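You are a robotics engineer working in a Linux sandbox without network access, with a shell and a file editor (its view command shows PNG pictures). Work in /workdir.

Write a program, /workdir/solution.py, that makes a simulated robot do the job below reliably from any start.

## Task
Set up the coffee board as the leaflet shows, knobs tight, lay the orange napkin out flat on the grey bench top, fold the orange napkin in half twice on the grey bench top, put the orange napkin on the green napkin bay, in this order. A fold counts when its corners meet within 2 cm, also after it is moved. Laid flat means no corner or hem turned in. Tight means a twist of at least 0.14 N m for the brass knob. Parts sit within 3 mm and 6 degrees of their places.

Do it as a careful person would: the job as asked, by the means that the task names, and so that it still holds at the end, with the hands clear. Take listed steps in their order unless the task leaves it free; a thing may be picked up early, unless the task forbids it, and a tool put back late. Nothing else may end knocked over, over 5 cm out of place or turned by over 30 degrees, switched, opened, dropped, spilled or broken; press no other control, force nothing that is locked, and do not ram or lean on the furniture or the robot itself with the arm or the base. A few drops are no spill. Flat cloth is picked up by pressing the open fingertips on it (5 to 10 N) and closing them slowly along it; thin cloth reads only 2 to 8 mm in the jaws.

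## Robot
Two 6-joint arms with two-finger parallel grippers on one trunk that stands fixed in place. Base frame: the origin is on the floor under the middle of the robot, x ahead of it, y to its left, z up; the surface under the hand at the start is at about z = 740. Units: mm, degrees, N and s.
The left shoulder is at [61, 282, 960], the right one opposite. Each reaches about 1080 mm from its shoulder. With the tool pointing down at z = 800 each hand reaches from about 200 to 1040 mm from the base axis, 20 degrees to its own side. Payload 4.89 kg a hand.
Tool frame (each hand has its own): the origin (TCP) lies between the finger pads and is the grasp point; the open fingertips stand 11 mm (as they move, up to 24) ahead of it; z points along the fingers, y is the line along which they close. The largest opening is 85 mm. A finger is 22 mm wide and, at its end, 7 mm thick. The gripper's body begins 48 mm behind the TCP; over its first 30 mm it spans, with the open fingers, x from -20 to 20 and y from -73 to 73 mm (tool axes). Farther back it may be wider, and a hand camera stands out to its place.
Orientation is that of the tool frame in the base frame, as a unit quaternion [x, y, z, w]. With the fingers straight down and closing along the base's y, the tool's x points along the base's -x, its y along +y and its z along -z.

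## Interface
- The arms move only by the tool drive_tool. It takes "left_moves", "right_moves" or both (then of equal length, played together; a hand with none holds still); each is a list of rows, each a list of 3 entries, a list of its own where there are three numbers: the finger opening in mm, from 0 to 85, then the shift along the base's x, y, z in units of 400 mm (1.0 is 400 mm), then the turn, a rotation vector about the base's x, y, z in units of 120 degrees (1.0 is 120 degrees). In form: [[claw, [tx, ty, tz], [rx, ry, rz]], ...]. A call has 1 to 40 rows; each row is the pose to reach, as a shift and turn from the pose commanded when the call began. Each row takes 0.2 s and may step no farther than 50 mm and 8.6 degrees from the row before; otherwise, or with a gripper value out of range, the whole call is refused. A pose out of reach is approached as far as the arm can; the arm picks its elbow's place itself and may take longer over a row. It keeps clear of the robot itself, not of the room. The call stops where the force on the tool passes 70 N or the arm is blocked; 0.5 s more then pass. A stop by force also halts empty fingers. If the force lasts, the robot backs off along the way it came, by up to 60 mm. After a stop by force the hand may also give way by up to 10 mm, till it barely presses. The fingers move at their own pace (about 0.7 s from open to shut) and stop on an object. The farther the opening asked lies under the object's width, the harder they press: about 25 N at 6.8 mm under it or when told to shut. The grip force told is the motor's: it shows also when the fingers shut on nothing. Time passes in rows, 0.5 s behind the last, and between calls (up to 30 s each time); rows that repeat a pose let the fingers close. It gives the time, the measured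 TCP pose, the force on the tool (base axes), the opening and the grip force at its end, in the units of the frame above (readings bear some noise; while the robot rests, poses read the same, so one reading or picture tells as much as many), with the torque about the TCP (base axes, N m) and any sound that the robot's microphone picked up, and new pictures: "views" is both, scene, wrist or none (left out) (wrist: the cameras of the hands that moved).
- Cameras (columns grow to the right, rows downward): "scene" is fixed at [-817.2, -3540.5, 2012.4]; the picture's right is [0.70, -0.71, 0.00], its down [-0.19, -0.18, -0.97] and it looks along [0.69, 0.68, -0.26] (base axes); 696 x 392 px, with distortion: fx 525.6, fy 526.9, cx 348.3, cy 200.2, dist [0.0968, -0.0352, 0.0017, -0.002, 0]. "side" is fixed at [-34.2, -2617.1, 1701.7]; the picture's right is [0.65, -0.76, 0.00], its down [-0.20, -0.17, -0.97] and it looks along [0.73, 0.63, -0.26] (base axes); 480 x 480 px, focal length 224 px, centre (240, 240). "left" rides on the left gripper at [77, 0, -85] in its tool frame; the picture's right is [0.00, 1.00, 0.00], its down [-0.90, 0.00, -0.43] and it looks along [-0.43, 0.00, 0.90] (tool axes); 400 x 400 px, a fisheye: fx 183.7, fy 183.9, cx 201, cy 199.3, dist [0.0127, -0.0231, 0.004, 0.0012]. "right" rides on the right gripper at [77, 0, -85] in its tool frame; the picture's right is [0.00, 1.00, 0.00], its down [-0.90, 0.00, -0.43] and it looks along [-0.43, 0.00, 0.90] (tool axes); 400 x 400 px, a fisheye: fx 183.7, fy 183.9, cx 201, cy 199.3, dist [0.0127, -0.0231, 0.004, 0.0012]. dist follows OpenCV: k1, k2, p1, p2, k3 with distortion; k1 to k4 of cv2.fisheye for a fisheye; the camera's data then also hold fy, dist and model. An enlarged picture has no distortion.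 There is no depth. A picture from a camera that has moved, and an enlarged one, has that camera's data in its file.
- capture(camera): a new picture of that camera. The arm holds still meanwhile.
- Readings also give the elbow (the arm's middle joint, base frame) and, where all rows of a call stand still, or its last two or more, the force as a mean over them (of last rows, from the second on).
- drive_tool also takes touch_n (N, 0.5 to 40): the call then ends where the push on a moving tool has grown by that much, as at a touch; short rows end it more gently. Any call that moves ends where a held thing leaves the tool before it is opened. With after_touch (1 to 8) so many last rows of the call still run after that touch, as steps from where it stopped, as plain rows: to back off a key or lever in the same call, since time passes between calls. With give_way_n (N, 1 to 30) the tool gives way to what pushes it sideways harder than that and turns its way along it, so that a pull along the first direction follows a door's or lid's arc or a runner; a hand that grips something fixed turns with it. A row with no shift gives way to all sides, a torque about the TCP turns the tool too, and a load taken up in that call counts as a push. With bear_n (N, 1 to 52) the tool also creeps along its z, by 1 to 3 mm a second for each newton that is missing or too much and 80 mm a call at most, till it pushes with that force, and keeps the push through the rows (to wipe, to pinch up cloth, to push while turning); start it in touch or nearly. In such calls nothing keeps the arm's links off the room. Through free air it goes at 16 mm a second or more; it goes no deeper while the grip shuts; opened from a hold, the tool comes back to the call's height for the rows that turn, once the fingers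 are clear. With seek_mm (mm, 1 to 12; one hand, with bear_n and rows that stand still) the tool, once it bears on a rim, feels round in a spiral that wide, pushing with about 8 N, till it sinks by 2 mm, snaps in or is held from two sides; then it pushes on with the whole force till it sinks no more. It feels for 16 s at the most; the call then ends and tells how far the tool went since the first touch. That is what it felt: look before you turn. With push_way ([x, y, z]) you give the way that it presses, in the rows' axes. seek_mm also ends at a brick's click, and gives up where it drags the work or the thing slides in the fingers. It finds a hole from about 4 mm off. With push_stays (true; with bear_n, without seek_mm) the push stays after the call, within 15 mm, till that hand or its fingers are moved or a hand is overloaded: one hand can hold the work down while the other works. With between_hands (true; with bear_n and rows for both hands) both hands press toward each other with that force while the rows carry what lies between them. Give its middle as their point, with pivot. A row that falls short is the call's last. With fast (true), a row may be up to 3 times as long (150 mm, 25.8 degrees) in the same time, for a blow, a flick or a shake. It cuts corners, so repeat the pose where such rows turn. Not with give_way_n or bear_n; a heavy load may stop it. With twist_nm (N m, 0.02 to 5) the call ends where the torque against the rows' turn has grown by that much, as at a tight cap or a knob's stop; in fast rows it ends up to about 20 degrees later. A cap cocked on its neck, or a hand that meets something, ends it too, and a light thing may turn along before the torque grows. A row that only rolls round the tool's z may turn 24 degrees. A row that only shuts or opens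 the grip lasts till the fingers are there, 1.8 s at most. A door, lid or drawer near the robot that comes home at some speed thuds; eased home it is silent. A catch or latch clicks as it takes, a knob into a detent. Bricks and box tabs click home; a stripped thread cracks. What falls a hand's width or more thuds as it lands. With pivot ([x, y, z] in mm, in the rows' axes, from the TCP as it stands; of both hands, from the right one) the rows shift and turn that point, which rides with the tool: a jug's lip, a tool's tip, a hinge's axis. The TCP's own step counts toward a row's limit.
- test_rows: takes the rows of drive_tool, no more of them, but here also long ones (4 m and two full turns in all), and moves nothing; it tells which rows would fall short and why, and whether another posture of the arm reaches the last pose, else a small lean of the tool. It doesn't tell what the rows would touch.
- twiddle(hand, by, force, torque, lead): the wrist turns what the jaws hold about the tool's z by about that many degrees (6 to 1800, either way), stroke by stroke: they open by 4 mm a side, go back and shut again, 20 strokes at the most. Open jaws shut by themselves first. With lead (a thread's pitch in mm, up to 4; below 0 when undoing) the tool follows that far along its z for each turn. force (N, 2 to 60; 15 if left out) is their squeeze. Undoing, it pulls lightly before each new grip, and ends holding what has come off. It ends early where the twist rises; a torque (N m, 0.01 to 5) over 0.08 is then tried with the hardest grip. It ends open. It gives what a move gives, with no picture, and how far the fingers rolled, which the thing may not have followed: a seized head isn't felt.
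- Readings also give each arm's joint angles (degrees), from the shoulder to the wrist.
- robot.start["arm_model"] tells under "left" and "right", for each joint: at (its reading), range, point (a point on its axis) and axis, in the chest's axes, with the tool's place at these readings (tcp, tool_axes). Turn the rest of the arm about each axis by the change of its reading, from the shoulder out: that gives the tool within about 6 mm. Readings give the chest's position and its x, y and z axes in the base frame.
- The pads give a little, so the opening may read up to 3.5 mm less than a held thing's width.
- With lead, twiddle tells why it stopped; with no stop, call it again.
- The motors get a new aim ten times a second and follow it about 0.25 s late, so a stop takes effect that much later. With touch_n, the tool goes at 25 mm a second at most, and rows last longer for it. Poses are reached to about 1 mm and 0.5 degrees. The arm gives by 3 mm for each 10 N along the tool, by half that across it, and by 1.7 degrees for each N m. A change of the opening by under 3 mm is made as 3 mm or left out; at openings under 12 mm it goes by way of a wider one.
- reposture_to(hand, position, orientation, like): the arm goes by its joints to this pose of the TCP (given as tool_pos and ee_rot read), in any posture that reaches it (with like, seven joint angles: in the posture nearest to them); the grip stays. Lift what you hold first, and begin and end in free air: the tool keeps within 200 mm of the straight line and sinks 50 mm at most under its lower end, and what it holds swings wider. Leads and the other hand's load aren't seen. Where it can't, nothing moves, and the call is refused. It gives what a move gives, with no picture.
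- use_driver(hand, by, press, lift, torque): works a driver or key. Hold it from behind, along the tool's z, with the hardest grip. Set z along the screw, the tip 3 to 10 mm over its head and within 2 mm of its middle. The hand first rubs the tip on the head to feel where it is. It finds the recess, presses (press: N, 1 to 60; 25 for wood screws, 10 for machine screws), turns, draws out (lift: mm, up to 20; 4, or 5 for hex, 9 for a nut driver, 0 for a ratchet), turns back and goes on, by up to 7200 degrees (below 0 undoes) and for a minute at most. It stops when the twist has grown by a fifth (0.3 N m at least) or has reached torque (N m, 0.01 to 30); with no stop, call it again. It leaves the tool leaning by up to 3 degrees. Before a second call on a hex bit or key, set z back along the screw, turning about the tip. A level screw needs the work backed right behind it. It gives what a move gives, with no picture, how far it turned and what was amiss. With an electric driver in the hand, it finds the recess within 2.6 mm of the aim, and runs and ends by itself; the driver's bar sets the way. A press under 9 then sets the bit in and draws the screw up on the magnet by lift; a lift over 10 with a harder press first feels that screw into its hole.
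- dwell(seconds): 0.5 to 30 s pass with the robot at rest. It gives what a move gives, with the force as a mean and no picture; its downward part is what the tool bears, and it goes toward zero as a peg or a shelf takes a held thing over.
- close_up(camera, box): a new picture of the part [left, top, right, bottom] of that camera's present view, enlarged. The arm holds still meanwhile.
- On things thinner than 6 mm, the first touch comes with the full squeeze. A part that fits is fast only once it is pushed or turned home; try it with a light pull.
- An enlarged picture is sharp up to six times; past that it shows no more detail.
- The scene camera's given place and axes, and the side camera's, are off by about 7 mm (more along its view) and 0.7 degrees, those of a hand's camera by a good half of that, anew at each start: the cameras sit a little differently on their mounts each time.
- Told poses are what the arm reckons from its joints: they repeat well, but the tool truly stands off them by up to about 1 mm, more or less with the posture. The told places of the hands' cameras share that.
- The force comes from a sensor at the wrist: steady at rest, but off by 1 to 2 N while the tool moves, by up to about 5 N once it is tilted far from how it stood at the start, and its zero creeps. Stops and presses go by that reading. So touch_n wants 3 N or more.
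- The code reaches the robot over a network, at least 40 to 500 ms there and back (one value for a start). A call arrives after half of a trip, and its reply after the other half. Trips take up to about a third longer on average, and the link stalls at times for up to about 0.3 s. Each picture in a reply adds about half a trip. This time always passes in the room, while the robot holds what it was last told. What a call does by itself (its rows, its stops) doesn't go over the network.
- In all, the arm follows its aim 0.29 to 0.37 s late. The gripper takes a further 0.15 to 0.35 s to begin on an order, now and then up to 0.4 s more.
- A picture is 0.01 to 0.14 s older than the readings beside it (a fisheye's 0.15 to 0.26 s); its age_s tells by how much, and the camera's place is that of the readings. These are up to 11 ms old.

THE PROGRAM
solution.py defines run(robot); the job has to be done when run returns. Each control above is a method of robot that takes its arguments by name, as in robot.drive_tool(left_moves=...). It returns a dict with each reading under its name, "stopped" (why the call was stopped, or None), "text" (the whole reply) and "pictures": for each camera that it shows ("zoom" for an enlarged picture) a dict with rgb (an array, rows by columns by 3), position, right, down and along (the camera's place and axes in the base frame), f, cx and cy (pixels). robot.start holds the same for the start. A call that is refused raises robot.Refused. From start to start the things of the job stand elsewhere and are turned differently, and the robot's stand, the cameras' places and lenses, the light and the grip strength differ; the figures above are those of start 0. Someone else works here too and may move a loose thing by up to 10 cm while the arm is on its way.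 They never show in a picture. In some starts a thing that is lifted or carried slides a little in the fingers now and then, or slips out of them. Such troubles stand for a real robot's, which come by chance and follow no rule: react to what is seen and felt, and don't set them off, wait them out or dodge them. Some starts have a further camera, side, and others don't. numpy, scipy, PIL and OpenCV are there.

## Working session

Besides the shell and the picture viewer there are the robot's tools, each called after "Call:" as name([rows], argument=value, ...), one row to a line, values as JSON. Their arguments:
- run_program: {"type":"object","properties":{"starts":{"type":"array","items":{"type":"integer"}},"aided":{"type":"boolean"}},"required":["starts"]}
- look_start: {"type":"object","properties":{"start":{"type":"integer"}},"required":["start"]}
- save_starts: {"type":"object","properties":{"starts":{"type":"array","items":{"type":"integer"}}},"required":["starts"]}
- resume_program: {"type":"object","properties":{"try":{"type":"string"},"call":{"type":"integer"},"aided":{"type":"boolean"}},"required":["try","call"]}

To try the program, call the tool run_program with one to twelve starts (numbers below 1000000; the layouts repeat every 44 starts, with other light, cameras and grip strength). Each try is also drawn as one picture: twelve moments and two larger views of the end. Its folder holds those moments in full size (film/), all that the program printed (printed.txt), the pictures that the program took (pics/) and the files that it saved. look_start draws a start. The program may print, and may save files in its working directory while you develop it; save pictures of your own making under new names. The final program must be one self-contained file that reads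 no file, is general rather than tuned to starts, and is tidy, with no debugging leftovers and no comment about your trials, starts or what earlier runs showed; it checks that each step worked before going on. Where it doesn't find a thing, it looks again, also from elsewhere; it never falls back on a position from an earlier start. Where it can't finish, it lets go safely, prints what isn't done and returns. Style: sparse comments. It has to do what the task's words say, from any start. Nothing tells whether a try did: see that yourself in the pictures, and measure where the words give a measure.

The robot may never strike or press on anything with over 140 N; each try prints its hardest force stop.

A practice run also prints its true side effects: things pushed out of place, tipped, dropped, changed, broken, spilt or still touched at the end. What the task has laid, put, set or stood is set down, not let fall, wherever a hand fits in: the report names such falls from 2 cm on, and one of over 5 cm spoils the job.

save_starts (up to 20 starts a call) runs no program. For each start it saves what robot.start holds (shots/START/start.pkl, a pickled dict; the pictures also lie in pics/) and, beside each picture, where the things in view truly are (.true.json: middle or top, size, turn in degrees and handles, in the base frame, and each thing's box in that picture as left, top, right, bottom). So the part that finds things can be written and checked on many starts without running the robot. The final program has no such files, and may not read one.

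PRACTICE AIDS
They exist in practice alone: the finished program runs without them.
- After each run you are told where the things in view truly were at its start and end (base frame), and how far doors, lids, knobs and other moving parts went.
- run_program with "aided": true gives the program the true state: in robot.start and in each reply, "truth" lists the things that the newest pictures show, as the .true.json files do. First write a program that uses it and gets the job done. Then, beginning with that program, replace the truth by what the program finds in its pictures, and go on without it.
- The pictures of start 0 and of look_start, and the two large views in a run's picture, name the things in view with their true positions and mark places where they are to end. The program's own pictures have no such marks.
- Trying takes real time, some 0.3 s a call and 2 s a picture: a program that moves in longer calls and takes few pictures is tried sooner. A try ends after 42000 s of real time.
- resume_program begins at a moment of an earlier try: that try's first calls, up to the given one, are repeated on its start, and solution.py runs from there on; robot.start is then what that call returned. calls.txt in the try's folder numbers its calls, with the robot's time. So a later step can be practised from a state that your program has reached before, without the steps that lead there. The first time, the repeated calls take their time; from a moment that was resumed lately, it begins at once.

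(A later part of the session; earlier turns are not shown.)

View /workdir/dev/m.png

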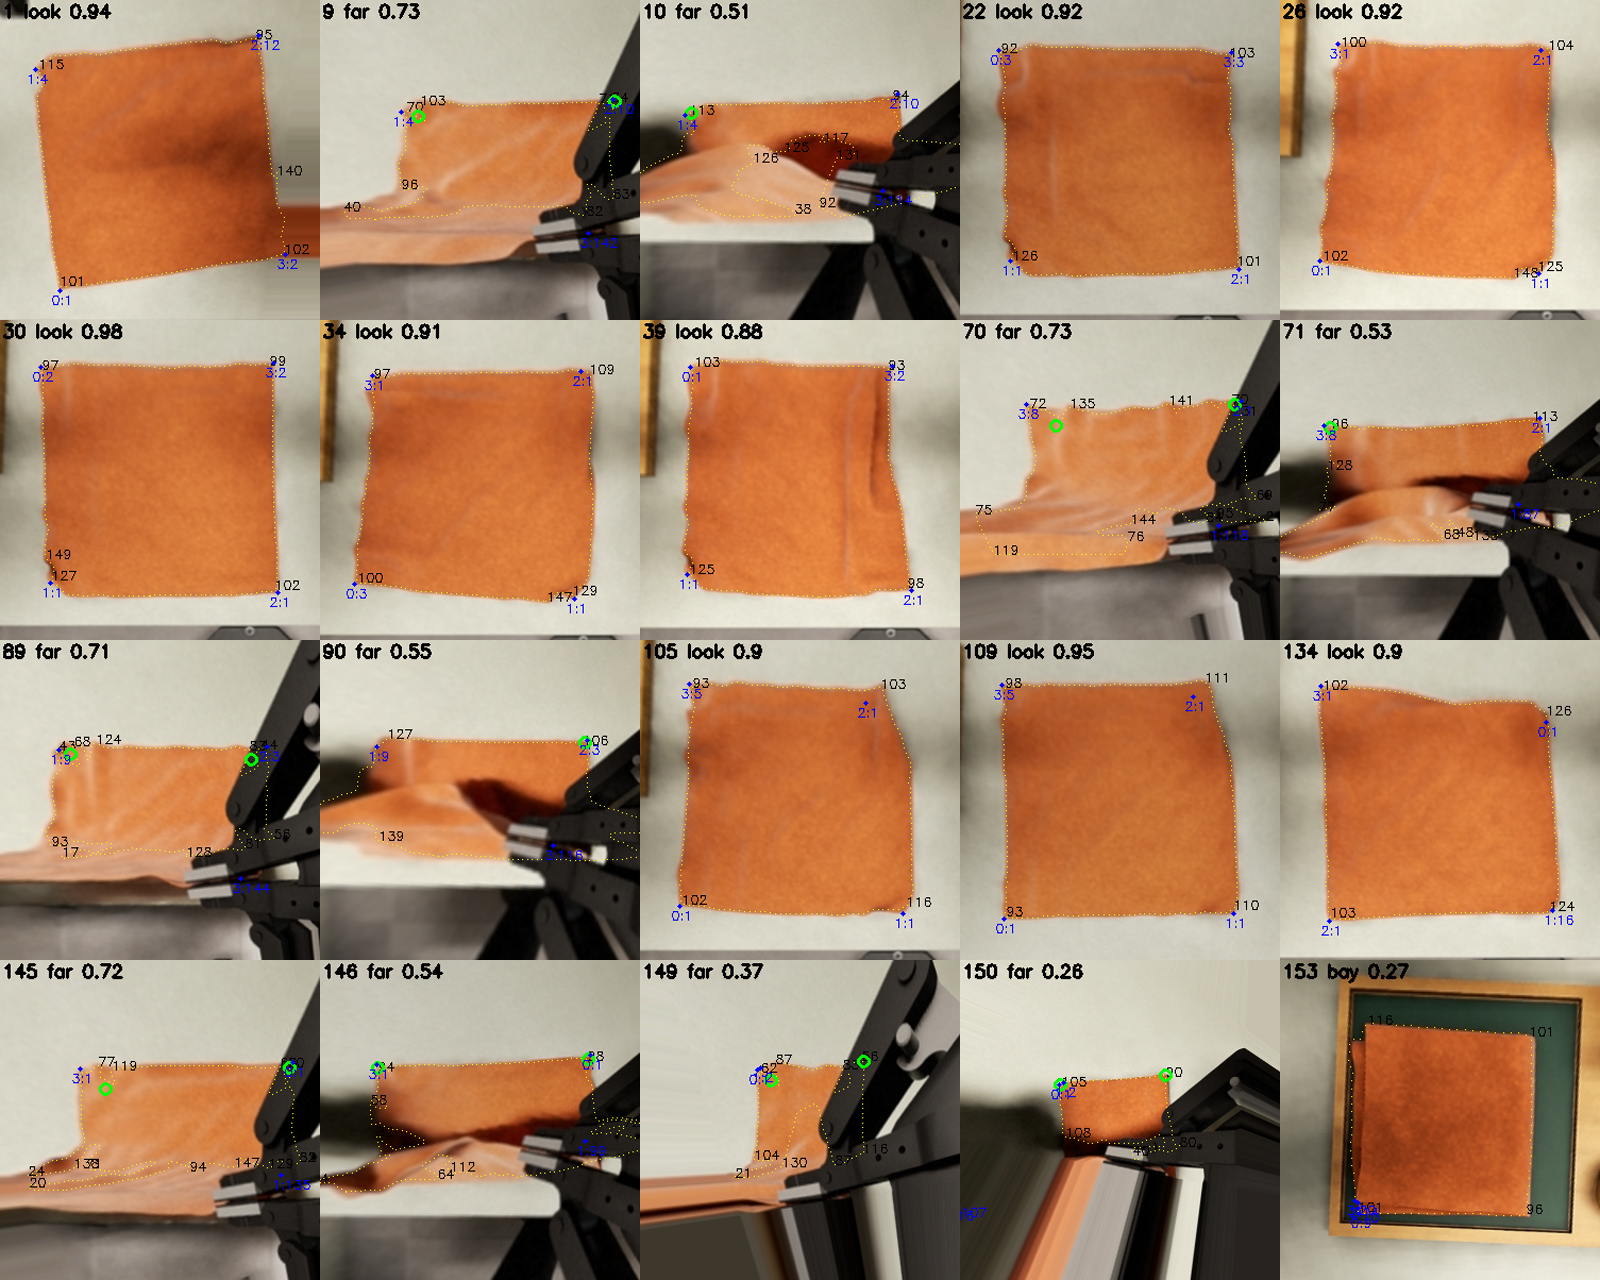

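```bash
cd /workdir && wc -l src/*.py dev/*.py && cat dev/mk.sh && cat src/a_core.py
```

```text
   218 src/a_core.py
   158 src/b_view.py
   157 src/c_fit.py
   147 src/d_things.py
   201 src/e_scene.py
    98 src/f_moves.py
   354 src/g_board.py
   297 src/h_cloth.py
   348 src/i_napkin.py
    22 dev/c1.py
    29 dev/c10.py
    10 dev/c11.py
    34 dev/c12.py
    38 dev/c13.py
    25 dev/c14.py
    61 dev/c2.py
    17 dev/c3.py
    25 dev/c4.py
    17 dev/c5.py
    29 dev/c6.py
    13 dev/c7.py
    18 dev/c8.py
    15 dev/c9.py
    24 dev/cam.py
    55 dev/cl.py
    39 dev/col.py
   174 dev/cx.py
    36 dev/devhead.py
     2 dev/ed.py
    47 dev/g1.py
    14 dev/g2.py
    14 dev/ha.py
     9 dev/ha2.py
    12 dev/k1.py
    11 dev/k2.py
    11 dev/k3.py
    13 dev/k4.py
    28 dev/lay.py
    15 dev/leaf.py
    85 dev/lib.py
    19 dev/mb.py
    14 dev/mg.py
     6 dev/mont.py
    31 dev/mp.py
     5 dev/n1.py
    39 dev/naph.py
    20 dev/naps.py
    84 dev/old_cloth.py
    17 dev/ov.py
    14 dev/p1.py
    26 dev/pf.py
     9 dev/pf2.py
    20 dev/pf3.py
    12 dev/pf4.py
     9 dev/q1.py
    24 dev/reach.py
    12 dev/s1.py
    19 dev/shim.py
     1 dev/states.py
    22 dev/t1.py
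    16 dev/t2.py
    10 dev/t3.py
    31 dev/td.py
    14 dev/tl.py
    20 dev/x0.py
     1 dev/x1.py
    22 dev/xb.py
  3437 total
#!/bin/bash
# usage: mk.sh experiment.py  -> solution.py = src + dev helpers + experiment
cd /workdir; cat src/*.py dev/devhead.py "$@" > solution.py; python3 -c "import ast;ast.parse(open('/workdir/solution.py').read())"; date
"""Sets up the coffee board, then flattens, folds and stows the napkin, by wrist cameras and touch."""
import itertools
import re

import cv2
import numpy as np
from scipy import ndimage, optimize
from scipy.spatial.transform import Rotation as Rot

UP = np.array([0.0, 0.0, 1.0])
DOWN = Rot.from_quat([0, 1, 0, 0])
LENS = np.array([77.0, 0.0, -85.0])
BENCH = 740.0


class Trouble(Exception):
    """A step did not work, but may if it is tried again."""


class Lost(Exception):
    """The job cannot be finished."""


# ---------------------------------------------------------------- geometry

def norm(v):
    return np.linalg.norm(v, axis=-1)


def unit(v):
    v = np.asarray(v, float)
    return v / (norm(v)[..., None] + 1e-12)


def wrap(angle, period=360.0):
    return (angle + period / 2) % period - period / 2


def heading(v):
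    return np.degrees(np.arctan2(v[1], v[0]))


def way(angle):
    a = np.radians(angle)
    return np.stack([np.cos(a), np.sin(a), np.zeros_like(a)], -1)


def at(p, z):
    return np.array([p[0], p[1], z], float)


def spin(angle):
    return Rot.from_euler("z", angle, degrees=True)


def frame(yaw, tilt=0.0, roll=0.0):
    """Tool orientation: the camera faces yaw, and the fingers lean that way by tilt."""
    return spin(yaw) * Rot.from_euler("y", -tilt, degrees=True) * DOWN * spin(roll)


# ---------------------------------------------------------------- arms

def tip(opening):
    """How far the fingertips stand ahead of the TCP."""
    return np.sqrt(57.15 ** 2 - (opening / 2 - 5) ** 2) - 32.2


class Hand:
    def __init__(self, bot, name):
        self.bot, self.name = bot, name
        self.side = 1 if name == "left" else -1
        model = bot.now["arm_model"][name]
        point, axis = np.array(model["point"]), np.array(model["axis"])
        self.base = point[0] + np.array(bot.now["chest position"])
        flat = point - np.outer(point @ axis[1], axis[1])
        self.span = norm(flat[3] - flat[1]) + norm(flat[4] - flat[3])
        self.offset = abs((point[6] - point[0]) @ axis[1])
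        self.link = abs((point[6] - point[5]) @ axis[5])
        self.length = abs((np.array(model["tcp"]) - point[5]) @ axis[6])
        self.turn = np.array([heading(self.rot.apply([-1, 0, 0])), 0.0, 0.0])
        self.claw = 85.0
        self.mount, self.white = np.zeros(6), None

    @property
    def pos(self):
        return np.array(self.bot.now[self.name + "_tool_pos"], float)

    @property
    def rot(self):
        return Rot.from_quat(self.bot.now[self.name + "_ee_rot"])

    @property
    def width(self):
        return self.bot.now[self.name + "_gripper_width"]

    @property
    def force(self):
        return np.array(self.bot.now[self.name + "_contact_force"], float)

    @property
    def other(self):
        return self.bot.right if self.side > 0 else self.bot.left

    def posture(self, pos, rot):
        """Reach to spare (mm), last joint's angle, wrist's side bend and the first wrist joint's place."""
        x, _, z = rot.as_matrix().T
        wrist = pos - self.length * z - self.base
        swing = heading(wrist) + self.side * np.degrees(np.arcsin(min(1.0, self.offset / norm(wrist[:2]))))
        ahead, across = way(swing), way(swing + 90)
        link = unit(np.cross(z, across))
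        joint = wrist - self.link * link
        stretch = np.hypot(joint @ ahead, joint[2])
        roll = np.degrees(np.arctan2(np.cross(-link, x) @ z, -link @ x))
        bend = np.degrees(np.arcsin(z @ across))
        return min(self.span - stretch, stretch - 230), roll, bend, self.base + joint - (joint @ across) * across

    def reaches(self, pos, turn, spare=6.0):
        slack, roll, bend, _ = self.posture(np.asarray(pos, float), frame(*turn))
        return slack > spare and abs(roll) < 170 and abs(bend) < 62

    def unwound(self, start, turn0, pos, turn):
        """The yaw to turn to, counted the way round that the last joint allows."""
        best = None
        for extra in (0, 360, -360):
            goal = np.array([turn0[0] + wrap(turn[0] - turn0[0]) + extra, turn[1], turn[2]])
            rolls = [self.posture(start + (pos - start) * s, frame(*(turn0 + (goal - turn0) * s)))[1]
                     for s in np.linspace(0, 1, 9)]
            worst = np.abs(np.degrees(np.unwrap(np.radians(rolls)))).max()
            if best is None or worst < best[0] - 1:
                best = (worst, goal)
        return best[1]

    def plan(self, stops, step=48.0, rows=None):
        """Rows through the stops; a stop is (position, turn or None, opening or None)."""
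        pos, turn, out = self.pos, self.turn.copy(), []
        lag = (self.rot * frame(*turn).inv()).as_rotvec()
        for k, stop in enumerate(stops):
            goal, aim, claw = (list(stop) + [None, None])[:3]
            goal = pos if goal is None else np.asarray(goal, float)
            aim = turn if aim is None else self.unwound(pos, turn, goal, (list(aim) + [0.0, 0.0])[:3])
            self.claw = self.claw if claw is None else float(np.clip(claw, 0, 85))
            change = np.abs(aim - turn)
            upright = max(abs(aim[1]), abs(turn[1])) < 1e-6 and norm(goal - pos) < 1e-6 and not lag.any()
            angle = np.hypot(change[0] + change[2], change[1]) + np.degrees(norm(lag))
            n = int(max(1, np.ceil(norm(goal - pos) / step), np.ceil(angle / (22 if upright else 8.3))))
            n = rows[k] if rows else n
            for s in np.arange(1, n + 1) / n:
                out.append((self.claw, pos + (goal - pos) * s,
                            Rot.from_rotvec(lag * (1 - s)) * frame(*(turn + (aim - turn) * s))))
            pos, turn, lag = goal, aim, np.zeros(3)
        self.turn = turn
        return out

    def go(self, *stops, step=48.0, **options):
        return self.bot.drive({self: self.plan(stops, step)}, **options)

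    def shift(self, by, rows=1, claw=None, **options):
        """A straight move counted from the commanded pose, for use in contact."""
        self.claw = self.claw if claw is None else float(np.clip(claw, 0, 85))
        moves = [[self.claw, list(np.asarray(by, float) * k / rows / 400), [0, 0, 0]] for k in range(1, rows + 1)]
        return self.bot.call("drive_tool", **{self.name + "_moves": moves}, **options)

    def grip(self, claw):
        self.shift([0, 0, 0], 2, claw)
        return self.width


class Bot:
    def __init__(self, robot):
        self.robot, self.now = robot, dict(robot.start)
        self.left, self.right = Hand(self, "left"), Hand(self, "right")
        self.hands = (self.left, self.right)

    def call(self, name, **arguments):
        try:
            reply = getattr(self.robot, name)(**arguments)
        except self.robot.Refused as refusal:
            raise Trouble(f"the robot refused {name}: {refusal}") from refusal
        self.now.update(reply)
        trace(self, name, arguments, reply)  #dev
        return reply

    def drive(self, plans, **options):
        """Plays planned rows of one or both hands, in as few calls as the limits allow."""
        base = {hand: (hand.pos, hand.rot) for hand in plans}
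        total, first = max(len(rows) for rows in plans.values()), 0
        while True:
            moves, last = {hand: [] for hand in plans}, first
            while last < total and last - first < 40:
                rows = {hand: rows[min(last, len(rows) - 1)] for hand, rows in plans.items()}
                turns = {hand: (row[2] * base[hand][1].inv()).as_rotvec(degrees=True) for hand, row in rows.items()}
                if max(norm(t) for t in turns.values()) > 168:
                    break
                for hand, row in rows.items():
                    moves[hand].append([row[0], list((row[1] - base[hand][0]) / 400), list(turns[hand] / 120)])
                last += 1
            reply = self.call("drive_tool", **{hand.name + "_moves": rows for hand, rows in moves.items()}, **options)
            if last >= total or reply["stopped"]:
                return reply
            base = {hand: rows[min(last, len(rows)) - 1][1:] for hand, rows in plans.items()}
            first = last

    def together(self, left, right, step=48.0, **options):
        """Both hands pass their stops at the same moments."""
        counts = []
        for k in range(1, len(left) + 1):
            lengths = []
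            for hand, stops in zip(self.hands, (left, right)):
                kept = hand.turn, hand.claw
                before = len(hand.plan(stops[:k - 1], step))
                hand.turn, hand.claw = kept
                lengths.append(len(hand.plan(stops[:k], step)) - before)
                hand.turn, hand.claw = kept
            counts.append(max(lengths))
        return self.drive({self.left: self.left.plan(left, rows=counts),
                           self.right: self.right.plan(right, rows=counts)}, **options)
```

```bash
cd /workdir && cat src/h_cloth.py
```

```text
# ---------------------------------------------------------------- seeing cloth

SIDE = 272.0
QUARTERS = np.array([(-1, 1, 0), (1, 1, 0), (1, -1, 0), (-1, -1, 0)], float)  # near left, far left, far right, near right


def largest(mask):
    labels, count = ndimage.label(ndimage.binary_opening(mask))
    return ndimage.binary_fill_holes(labels == np.bincount(labels[labels > 0]).argmax()) if count else labels > 0


class Sheet:
    """The napkin as some pictures show it, laid out on the level that it lies on."""

    def __init__(self, scene, views, centre, reach=330, board=None):
        self.views, self.grid = views, Grid.around(centre, reach, 1.5)
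        self.level = BENCH + (12 if board else 2)
        points = self.grid.points(self.level)
        ground = np.abs(board.place.local(points) - BAY)[..., :2].max(-1) < 88 if board else points[..., 0] > scene.front + 5
        seen = [scene.open_to(view, points, [board]) & ground for view in views]
        self.masks = [largest(known & (likeness(view.tones(points), "orange") > 0.9)) for view, known in zip(views, seen)]
        self.mask = largest(np.any(self.masks, 0) & np.all([mask | ~known for mask, known in zip(self.masks, seen)], 0))
        self.share = self.mask.sum() * (self.grid.pitch / SIDE) ** 2
        if self.share < 0.04:
            raise Trouble("the napkin is not where it was")
        fringe = ndimage.binary_dilation(self.mask, iterations=2)
        self.overhangs, self.cut = (fringe & ~ground).sum() > 10, (fringe & ground & ~np.any(seen, 0)).sum() > 10
        self.depths = ndimage.distance_transform_edt(self.mask) * self.grid.pitch
        self.middle = at(points[self.mask].mean(0), BENCH)
        cells = max(cv2.findContours(self.mask.astype(np.uint8), cv2.RETR_EXTERNAL, cv2.CHAIN_APPROX_NONE)[0], key=len)[:, 0]
        line = self.grid.place(ndimage.gaussian_filter1d(cells[:, ::-1].astype(float), 1.0, 0, mode="wrap"), BENCH)
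        run = np.cumsum(norm(line - np.roll(line, 1, 0)))
        line = np.column_stack([np.interp(np.arange(0, run[-1], 2.0), run, c, period=run[-1]) for c in line.T])
        self.outline = line if np.cross(line, np.roll(line, -1, 0))[:, 2].sum() > 0 else line[::-1]
        centre, size, angle = cv2.minAreaRect(line[:, :2].astype(np.float32))
        self.place = Place(at(centre, BENCH), wrap(angle, 90))
        self.size = np.array(size[::-1] if round((angle - self.place.yaw) / 90) % 2 else size)

    def depth(self, points):
        """How far points lie inside the outline."""
        return self.grid.read(self.depths, np.reshape(points, (-1, 3)))

    def angles(self, span):
        """The outline's inner angle at each of its points, between its neighbours this far away."""
        ahead, behind = (np.roll(self.outline, by, 0) - self.outline for by in (-span // 2, span // 2))
        return (heading(behind.T) - heading(ahead.T)) % 360

    def tips(self):
        """Where on the outline it comes to a point, and at what angle."""
        angles = (self.angles(16) + self.angles(40)) / 2
        index = np.flatnonzero((angles < 150) & (angles <= ndimage.minimum_filter1d(angles, 25, mode="wrap")))
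        return index, angles[index]

    def corner(self, guess, outward):
        """The farthest point of the cloth in that direction near the guess; two pictures give its height."""
        found = []
        for view, mask in zip(self.views, self.masks):
            points = self.grid.place(np.argwhere(mask), self.level)
            points = points[norm((points - guess)[:, :2]) < 50]
            if len(points):
                far = points @ outward
                point = points[far > far.max() - 1.5].mean(0) + 0.7 * outward
                if view.shows(ring(point, 7, 8)).all():
                    found.append((point, (view.eye - point) / (view.eye[2] - self.level)))
        if not found:
            raise Trouble("a corner of the napkin is hidden")
        (a, up_a), (b, up_b) = found[0], found[-1]
        rise = np.clip((a - b) @ (up_b - up_a) / ((up_b - up_a) @ (up_b - up_a) + 1e-3), -1, 25)
        return (a + b + rise * (up_a + up_b)) / 2

    def corners(self):
        outwards = unit(self.place.rot.apply(QUARTERS))
        return np.array([self.corner(self.outline[(self.outline @ outward).argmax()], outward) for outward in outwards])

    def squareness(self):
        """The shortest side, and the bluntest corner's angle."""
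        index = (self.outline @ self.place.rot.apply(QUARTERS).T).argmax(0)
        corners = self.outline[index]
        return norm(corners - np.roll(corners, 1, 0)).min(), self.angles(30)[index].max()


# ---------------------------------------------------------------- moving the hands on cloth

def fingertips(point, height=0.0, opening=0.0):
    """The TCP that puts the upright fingertips this high over a point of the bench."""
    return at(point, BENCH + height + tip(opening))


def bulk(hand, pos, turn, opening=0.0):
    """The hand, wrist and forearm as balls (x, y, z, radius)."""
    rot, half = frame(*turn), opening / 2
    balls = np.array([(0, 0, 10, 14 + half), (0, 0, -35, 36 + half), (0, 32, -70, 40), (0, -32, -70, 40), (-35, 0, -100, 28),
                      (45, 0, -100, 28), (80, 0, -100, 26), (0, 0, -150, 48), (0, 0, -hand.length, 64)], float)
    balls[:, :3] = rot.apply(balls[:, :3]) + pos
    joint = hand.posture(pos, rot)[3]
    back = unit(hand.base + 450 * UP - joint)
    arm = [(*point, 62) for point in ((joint + balls[-1, :3]) / 2, joint, joint + 110 * back, joint + 220 * back)]
    return np.r_[balls, arm]


def hands_apart(poses, opening):
    """The gap between the two arms in these poses."""
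    a, b = (bulk(hand, pos, turn, opening) for hand, (pos, turn) in poses.items())
    return (norm(a[:, None, :3] - b[:, :3]) - a[:, None, 3] - b[:, 3]).min()


def arm_room(scene, hand, pos, turn):
    """The gap between the wrist or forearm and the nearest thing."""
    balls = bulk(hand, pos, turn)[7:]
    return min((np.hypot(*np.maximum(thing.gaps(balls[:, :3]), 0)) - balls[:, 3:]).min() for thing in scene.things)


def move(stops, **options):
    """Takes one hand or both through their stops, and makes sure that they got there."""
    hand = next(iter(stops))
    reply = hand.bot.together(*map(stops.get, hand.bot.hands), **options) if len(stops) == 2 else hand.go(*stops[hand], **options)
    guarded(reply)
    for hand, own in stops.items():
        goals = [stop[0] for stop in own if stop[0] is not None]
        if goals and norm(hand.pos - goals[-1]) > 12:
            log('SHORT', hand.name, hand.pos, goals[-1], hand.turn, hand.bot.now[hand.name + '_joint angles'], reply['text'][-300:])  #dev
            raise Trouble(f"the {hand.name} hand did not get to its place")


def bring(scene, poses, opening):
    """Brings one hand or both to poses (position, turn); a hand with none makes way."""
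    for hand in poses if len(poses) == 1 else ():
        if abs(hand.other.pos[1] - poses[hand][0][1]) < 400 or abs(hand.other.pos[1] - hand.pos[1]) < 250:
            park(scene, hand.other)
    move({hand: way_to(scene, hand, pos, turn, opening) for hand, (pos, turn) in poses.items()})


def look(scene, reach=240):
    """Finds the napkin on the bench, with one camera on either side above it."""
    spots = [(scene.front + 170, scene.one(BOARD).place.pos[1] + y) for y in (-400, -650, -150, 100)]
    for _ in range(8):
        centre = at(scene.napkin, BENCH)
        above = at(np.maximum(centre + [20, 0, 0], [scene.front + 100, -np.inf, 0]), 1040)
        bring(scene, {hand: (within_reach(hand, above + [0, 150 * hand.side, 0], (0, 0)), (0, 0)) for hand in scene.bot.hands}, 85)
        try:
            sheet = Sheet(scene, [close_up(hand, ring(centre, reach)) for hand in scene.bot.hands], centre, reach + 90)
            scene.napkin = sheet.middle
            if not sheet.cut or reach > 300:
                return sheet
        except Trouble:
            if reach > 300:
                scene.napkin, spots = spots[0], spots[1:] + spots[:1]
        reach = min(reach + 110, 320)
    raise Lost("the napkin is not to be found on the bench")


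def touch_down(scene, pins, opening, height=50):
    """Stands the fingertips just over the cloth; pins gives each hand its point and yaw."""
    bring(scene, {hand: (fingertips(point, height), (yaw, 0)) for hand, (point, yaw) in pins.items()}, opening)
    move({hand: [(fingertips(point, 3, opening),), (None,)] for hand, (point, _) in pins.items()}, step=20)


def bear(paths, force):
    """Presses down along paths of (opening, level shift, turn)."""
    for hand, rows in paths.items():
        hand.claw, hand.turn[0] = float(rows[-1][0]), hand.turn[0] + rows[-1][2]
    moves = {hand.name + "_moves": [[float(claw), list(at(shift, 0) / 400), [0, 0, turn / 120]] for claw, shift, turn in rows]
             for hand, rows in paths.items()}
    guarded(hand.bot.call("drive_tool", **moves, bear_n=force))


def lift_off(hands, height=60):
    move({hand: [(hand.pos + 14 * UP,), (hand.pos + height * UP,)] for hand in hands}, step=15)


def ramp(count):
    """Shares of a move in so many steps, with a rest before and after."""
    count = int(np.clip(np.ceil(count), 1, 35))
    return np.r_[0, 0, 0, np.arange(1, count + 1) / count, 1, 1]


def slide(scene, sheet, centre, goal, turn=0.0, hand=None):
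    """Presses on the napkin and takes it along: its point centre goes to the goal, and it turns about it."""
    centre, goal = at(centre, BENCH), at(goal, BENCH)
    count = int(norm(goal - centre) / 330) + 1
    best = (-np.inf,)
    spots = sheet.grid.points(BENCH)[::5, ::5][sheet.mask[::5, ::5]]
    ends = goal + spin(turn).apply(spots - centre)
    lead = (spots - sheet.middle) @ (goal - centre) / (norm(goal - centre) + 3 * abs(turn) + 1e-6)
    for yaw in np.arange(-75, 91, 15.0):
        firm = np.min([sheet.depth(spots + by * way(yaw + 90)) for by in (-44, 44)], 0)
        merit = 4 * np.minimum(firm, 24) + 0.3 * lead - 0.2 * norm(spots - sheet.middle) - abs(yaw + turn / 2) / 30
        merit -= 5 * np.maximum(scene.front + 22 + 44 * abs(way(yaw + turn)[1]) - ends[:, 0], 0)
        best = max(best, (merit.max(), yaw, merit.argmax()))
    _, yaw, k = best
    ways = [(spots[k], yaw), (ends[k], yaw + turn)]
    hand = hand or max(scene.bot.hands, key=lambda hand: min(hand.posture(fingertips(p), frame(y))[0] for p, y in ways))
    touch_down(scene, {hand: ways[0]}, 80, 75)
    for part in range(count):
        shares = (part + ramp(max(norm(ends[k] - spots[k]) / 10, abs(turn) / 6) / count)) / count
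        path = [centre + (goal - centre) * s + spin(turn * s).apply(spots[k] - centre) for s in shares]
        bear({hand: [(80, point - path[0], turn * (s - shares[0])) for point, s in zip(path, shares)]}, 4)
    lift_off([hand])
    scene.napkin, scene.hems = goal + spin(turn).apply(sheet.middle - centre), scene.hems + turn


def pull(scene, points, goals, force=5):
    """Both hands press on the napkin and draw two of its points to their goals."""
    hands = scene.bot.hands
    touch_down(scene, {hand: (point, 0) for hand, point in zip(hands, points)}, 16)
    shares = ramp(norm(goals - points).max() / 4)
    bear({hand: [(16, s * shift, 0) for s in shares] for hand, shift in zip(hands, goals - points)}, force)
    log('  pull', norm(goals - points), [hand.force for hand in hands])  #dev
    lift_off(hands)


def dab(scene, hand, point, yaw=0.0, height=0.0):
    """Presses a corner down that stands up."""
    bring(scene, {hand: (fingertips(point, height + 50), (yaw, 0))}, 0)
    move({hand: [(fingertips(point, height + 14),), (fingertips(point, height + 5),), (None,)]}, step=14)
    bear({hand: [(0, np.zeros(3), 0)] * 3}, 8)
    lift_off([hand], 50)


def has_cloth(hand):
    return hand.claw == 0 and 0.7 < hand.width < 14


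def check_cloth(hands):
    if not all(map(has_cloth, hands)):
        raise Trouble("the napkin slipped out of the fingers")


def pinch(scene, nips, opening):
    """Gathers the cloth under the fingertips; the finger on the other hand's side stays, so as not to pull against it."""
    if len(nips) == 2:
        touch_down(scene, nips, opening)
    else:
        move({hand: [(fingertips(point, 40), None, opening), (None,), (None,), (fingertips(point, 3, opening),), (None,)]
              for hand, (point, _) in nips.items()}, step=20)
    claws = [opening] * 5 + list(range(opening - 4, 2, -4)) + [0] * 4
    bear({hand: [(claw, way(yaw - 90 * hand.side) * (opening - claw) / 2, 0) for claw in claws]
          for hand, (_, yaw) in nips.items()}, 7)
    move({hand: [(hand.pos + 14 * UP,), (None,)] for hand in nips}, step=7)
    log('  pinch', opening, [(hand.name, hand.width) for hand in nips])  #dev


def tauten(bot, most):
    """Draws the hands apart until the cloth between them is tight; tells how far they went in all."""
    across, before = unit(at(bot.left.pos - bot.right.pos, 0)), norm(bot.left.pos - bot.right.pos)
    steps = np.linspace(0, most / 2, int(np.clip(most / 4, 2, 40)) + 1)[1:]
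    bot.call("drive_tool", **{hand.name + "_moves": [[0, list(across * hand.side * step / 400), [0, 0, 0]] for step in steps]
                              for hand in bot.hands}, touch_n=3)
    log('  taut', before, norm(bot.left.pos - bot.right.pos), [(hand.width, hand.force[1]) for hand in bot.hands])  #dev
    return norm(bot.left.pos - bot.right.pos) - before


def carry(bot, stops, step=35.0):
    """Moves the cloth between the upright hands through stops (x, y, fingertip height), turning it to face ahead."""
    across, middle = at(bot.left.pos - bot.right.pos, 0), (bot.left.pos + bot.right.pos) / 2
    now, paths = np.r_[middle - fingertips((0, 0)), heading(across) - 90], {hand: [] for hand in bot.hands}
    first = now[3]
    for stop in stops:
        goal = np.r_[stop, 0]
        for state in np.linspace(now, goal, int(abs(now[3]) / 12) + 2)[1:]:
            for hand in bot.hands:
                point = at(state, 0) + hand.side * norm(across) / 2 * way(state[3] + 90)
                paths[hand].append((fingertips(point, state[2]), (hand.turn[0] + state[3] - first, 0)))
        now = goal
    move({hand: path + [(None,)] for hand, path in paths.items()}, step=step)


def draw_back(hands):
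    """Draws the open fingers out lengthwise, and takes the hands up and upright."""
    backs = {hand: hand.pos - hand.rot.apply(50 * UP) for hand in hands}
    move({hand: [(back,)] for hand, back in backs.items()}, step=12)
    move({hand: [(at(back, max(back[2], 900)),), (at(back, max(back[2], 960)), (0, 0, 0))] for hand, back in backs.items()})


# ---------------------------------------------------------------- gripping cloth by its faces

def sidelong(hand, point, height, flip=0.0, opening=0.0):
    """The stop that puts the lower pad's tip there, the hand lying along the bench's edge; flip 1 turns it over."""
    turn = (-hand.side * (76 + 28 * flip), 62 - 7 * flip, -hand.side * (90 + 165 * flip))
    below = frame(*turn[:2]).apply([opening / 2, 0, tip(opening)])
    return at(point, BENCH + height) - below, turn, opening


def scoop(scene, corners, depth):
    """Takes corners that hang over the bench's front edge between the pads; tells where the pads' tips are."""
    tips = {hand: np.array([scene.front - 13, corner[1] - hand.side * depth, BENCH]) for hand, corner in corners.items()}
    clear = {hand: point + [0, hand.side * (depth + 25), 0] for hand, point in tips.items()}
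    halfway = {hand: (at(point + [20, 45 * hand.side, 0], 900), (-41 * hand.side, 25, -45 * hand.side)) for hand, point in clear.items()}
    bring(scene, halfway, 72)
    move({hand: [sidelong(hand, point, 50, 0, 72), (None,)] for hand, point in clear.items()}, step=40)
    move({hand: [sidelong(hand, clear[hand], -44, 0, 72), sidelong(hand, point, -44, 0, 72), (None,)]
          for hand, point in tips.items()}, step=15)
    move({hand: [sidelong(hand, point, 0, 0, 72), (None,)] +
          [sidelong(hand, point, 2, 0, opening) for opening in (60, 48, 36, 24, 12, 0, 0, 0, 0)]
          for hand, point in tips.items()}, step=8)
    log('  scoop', [(hand.width, hand.force) for hand in tips])  #dev
    return tips
```

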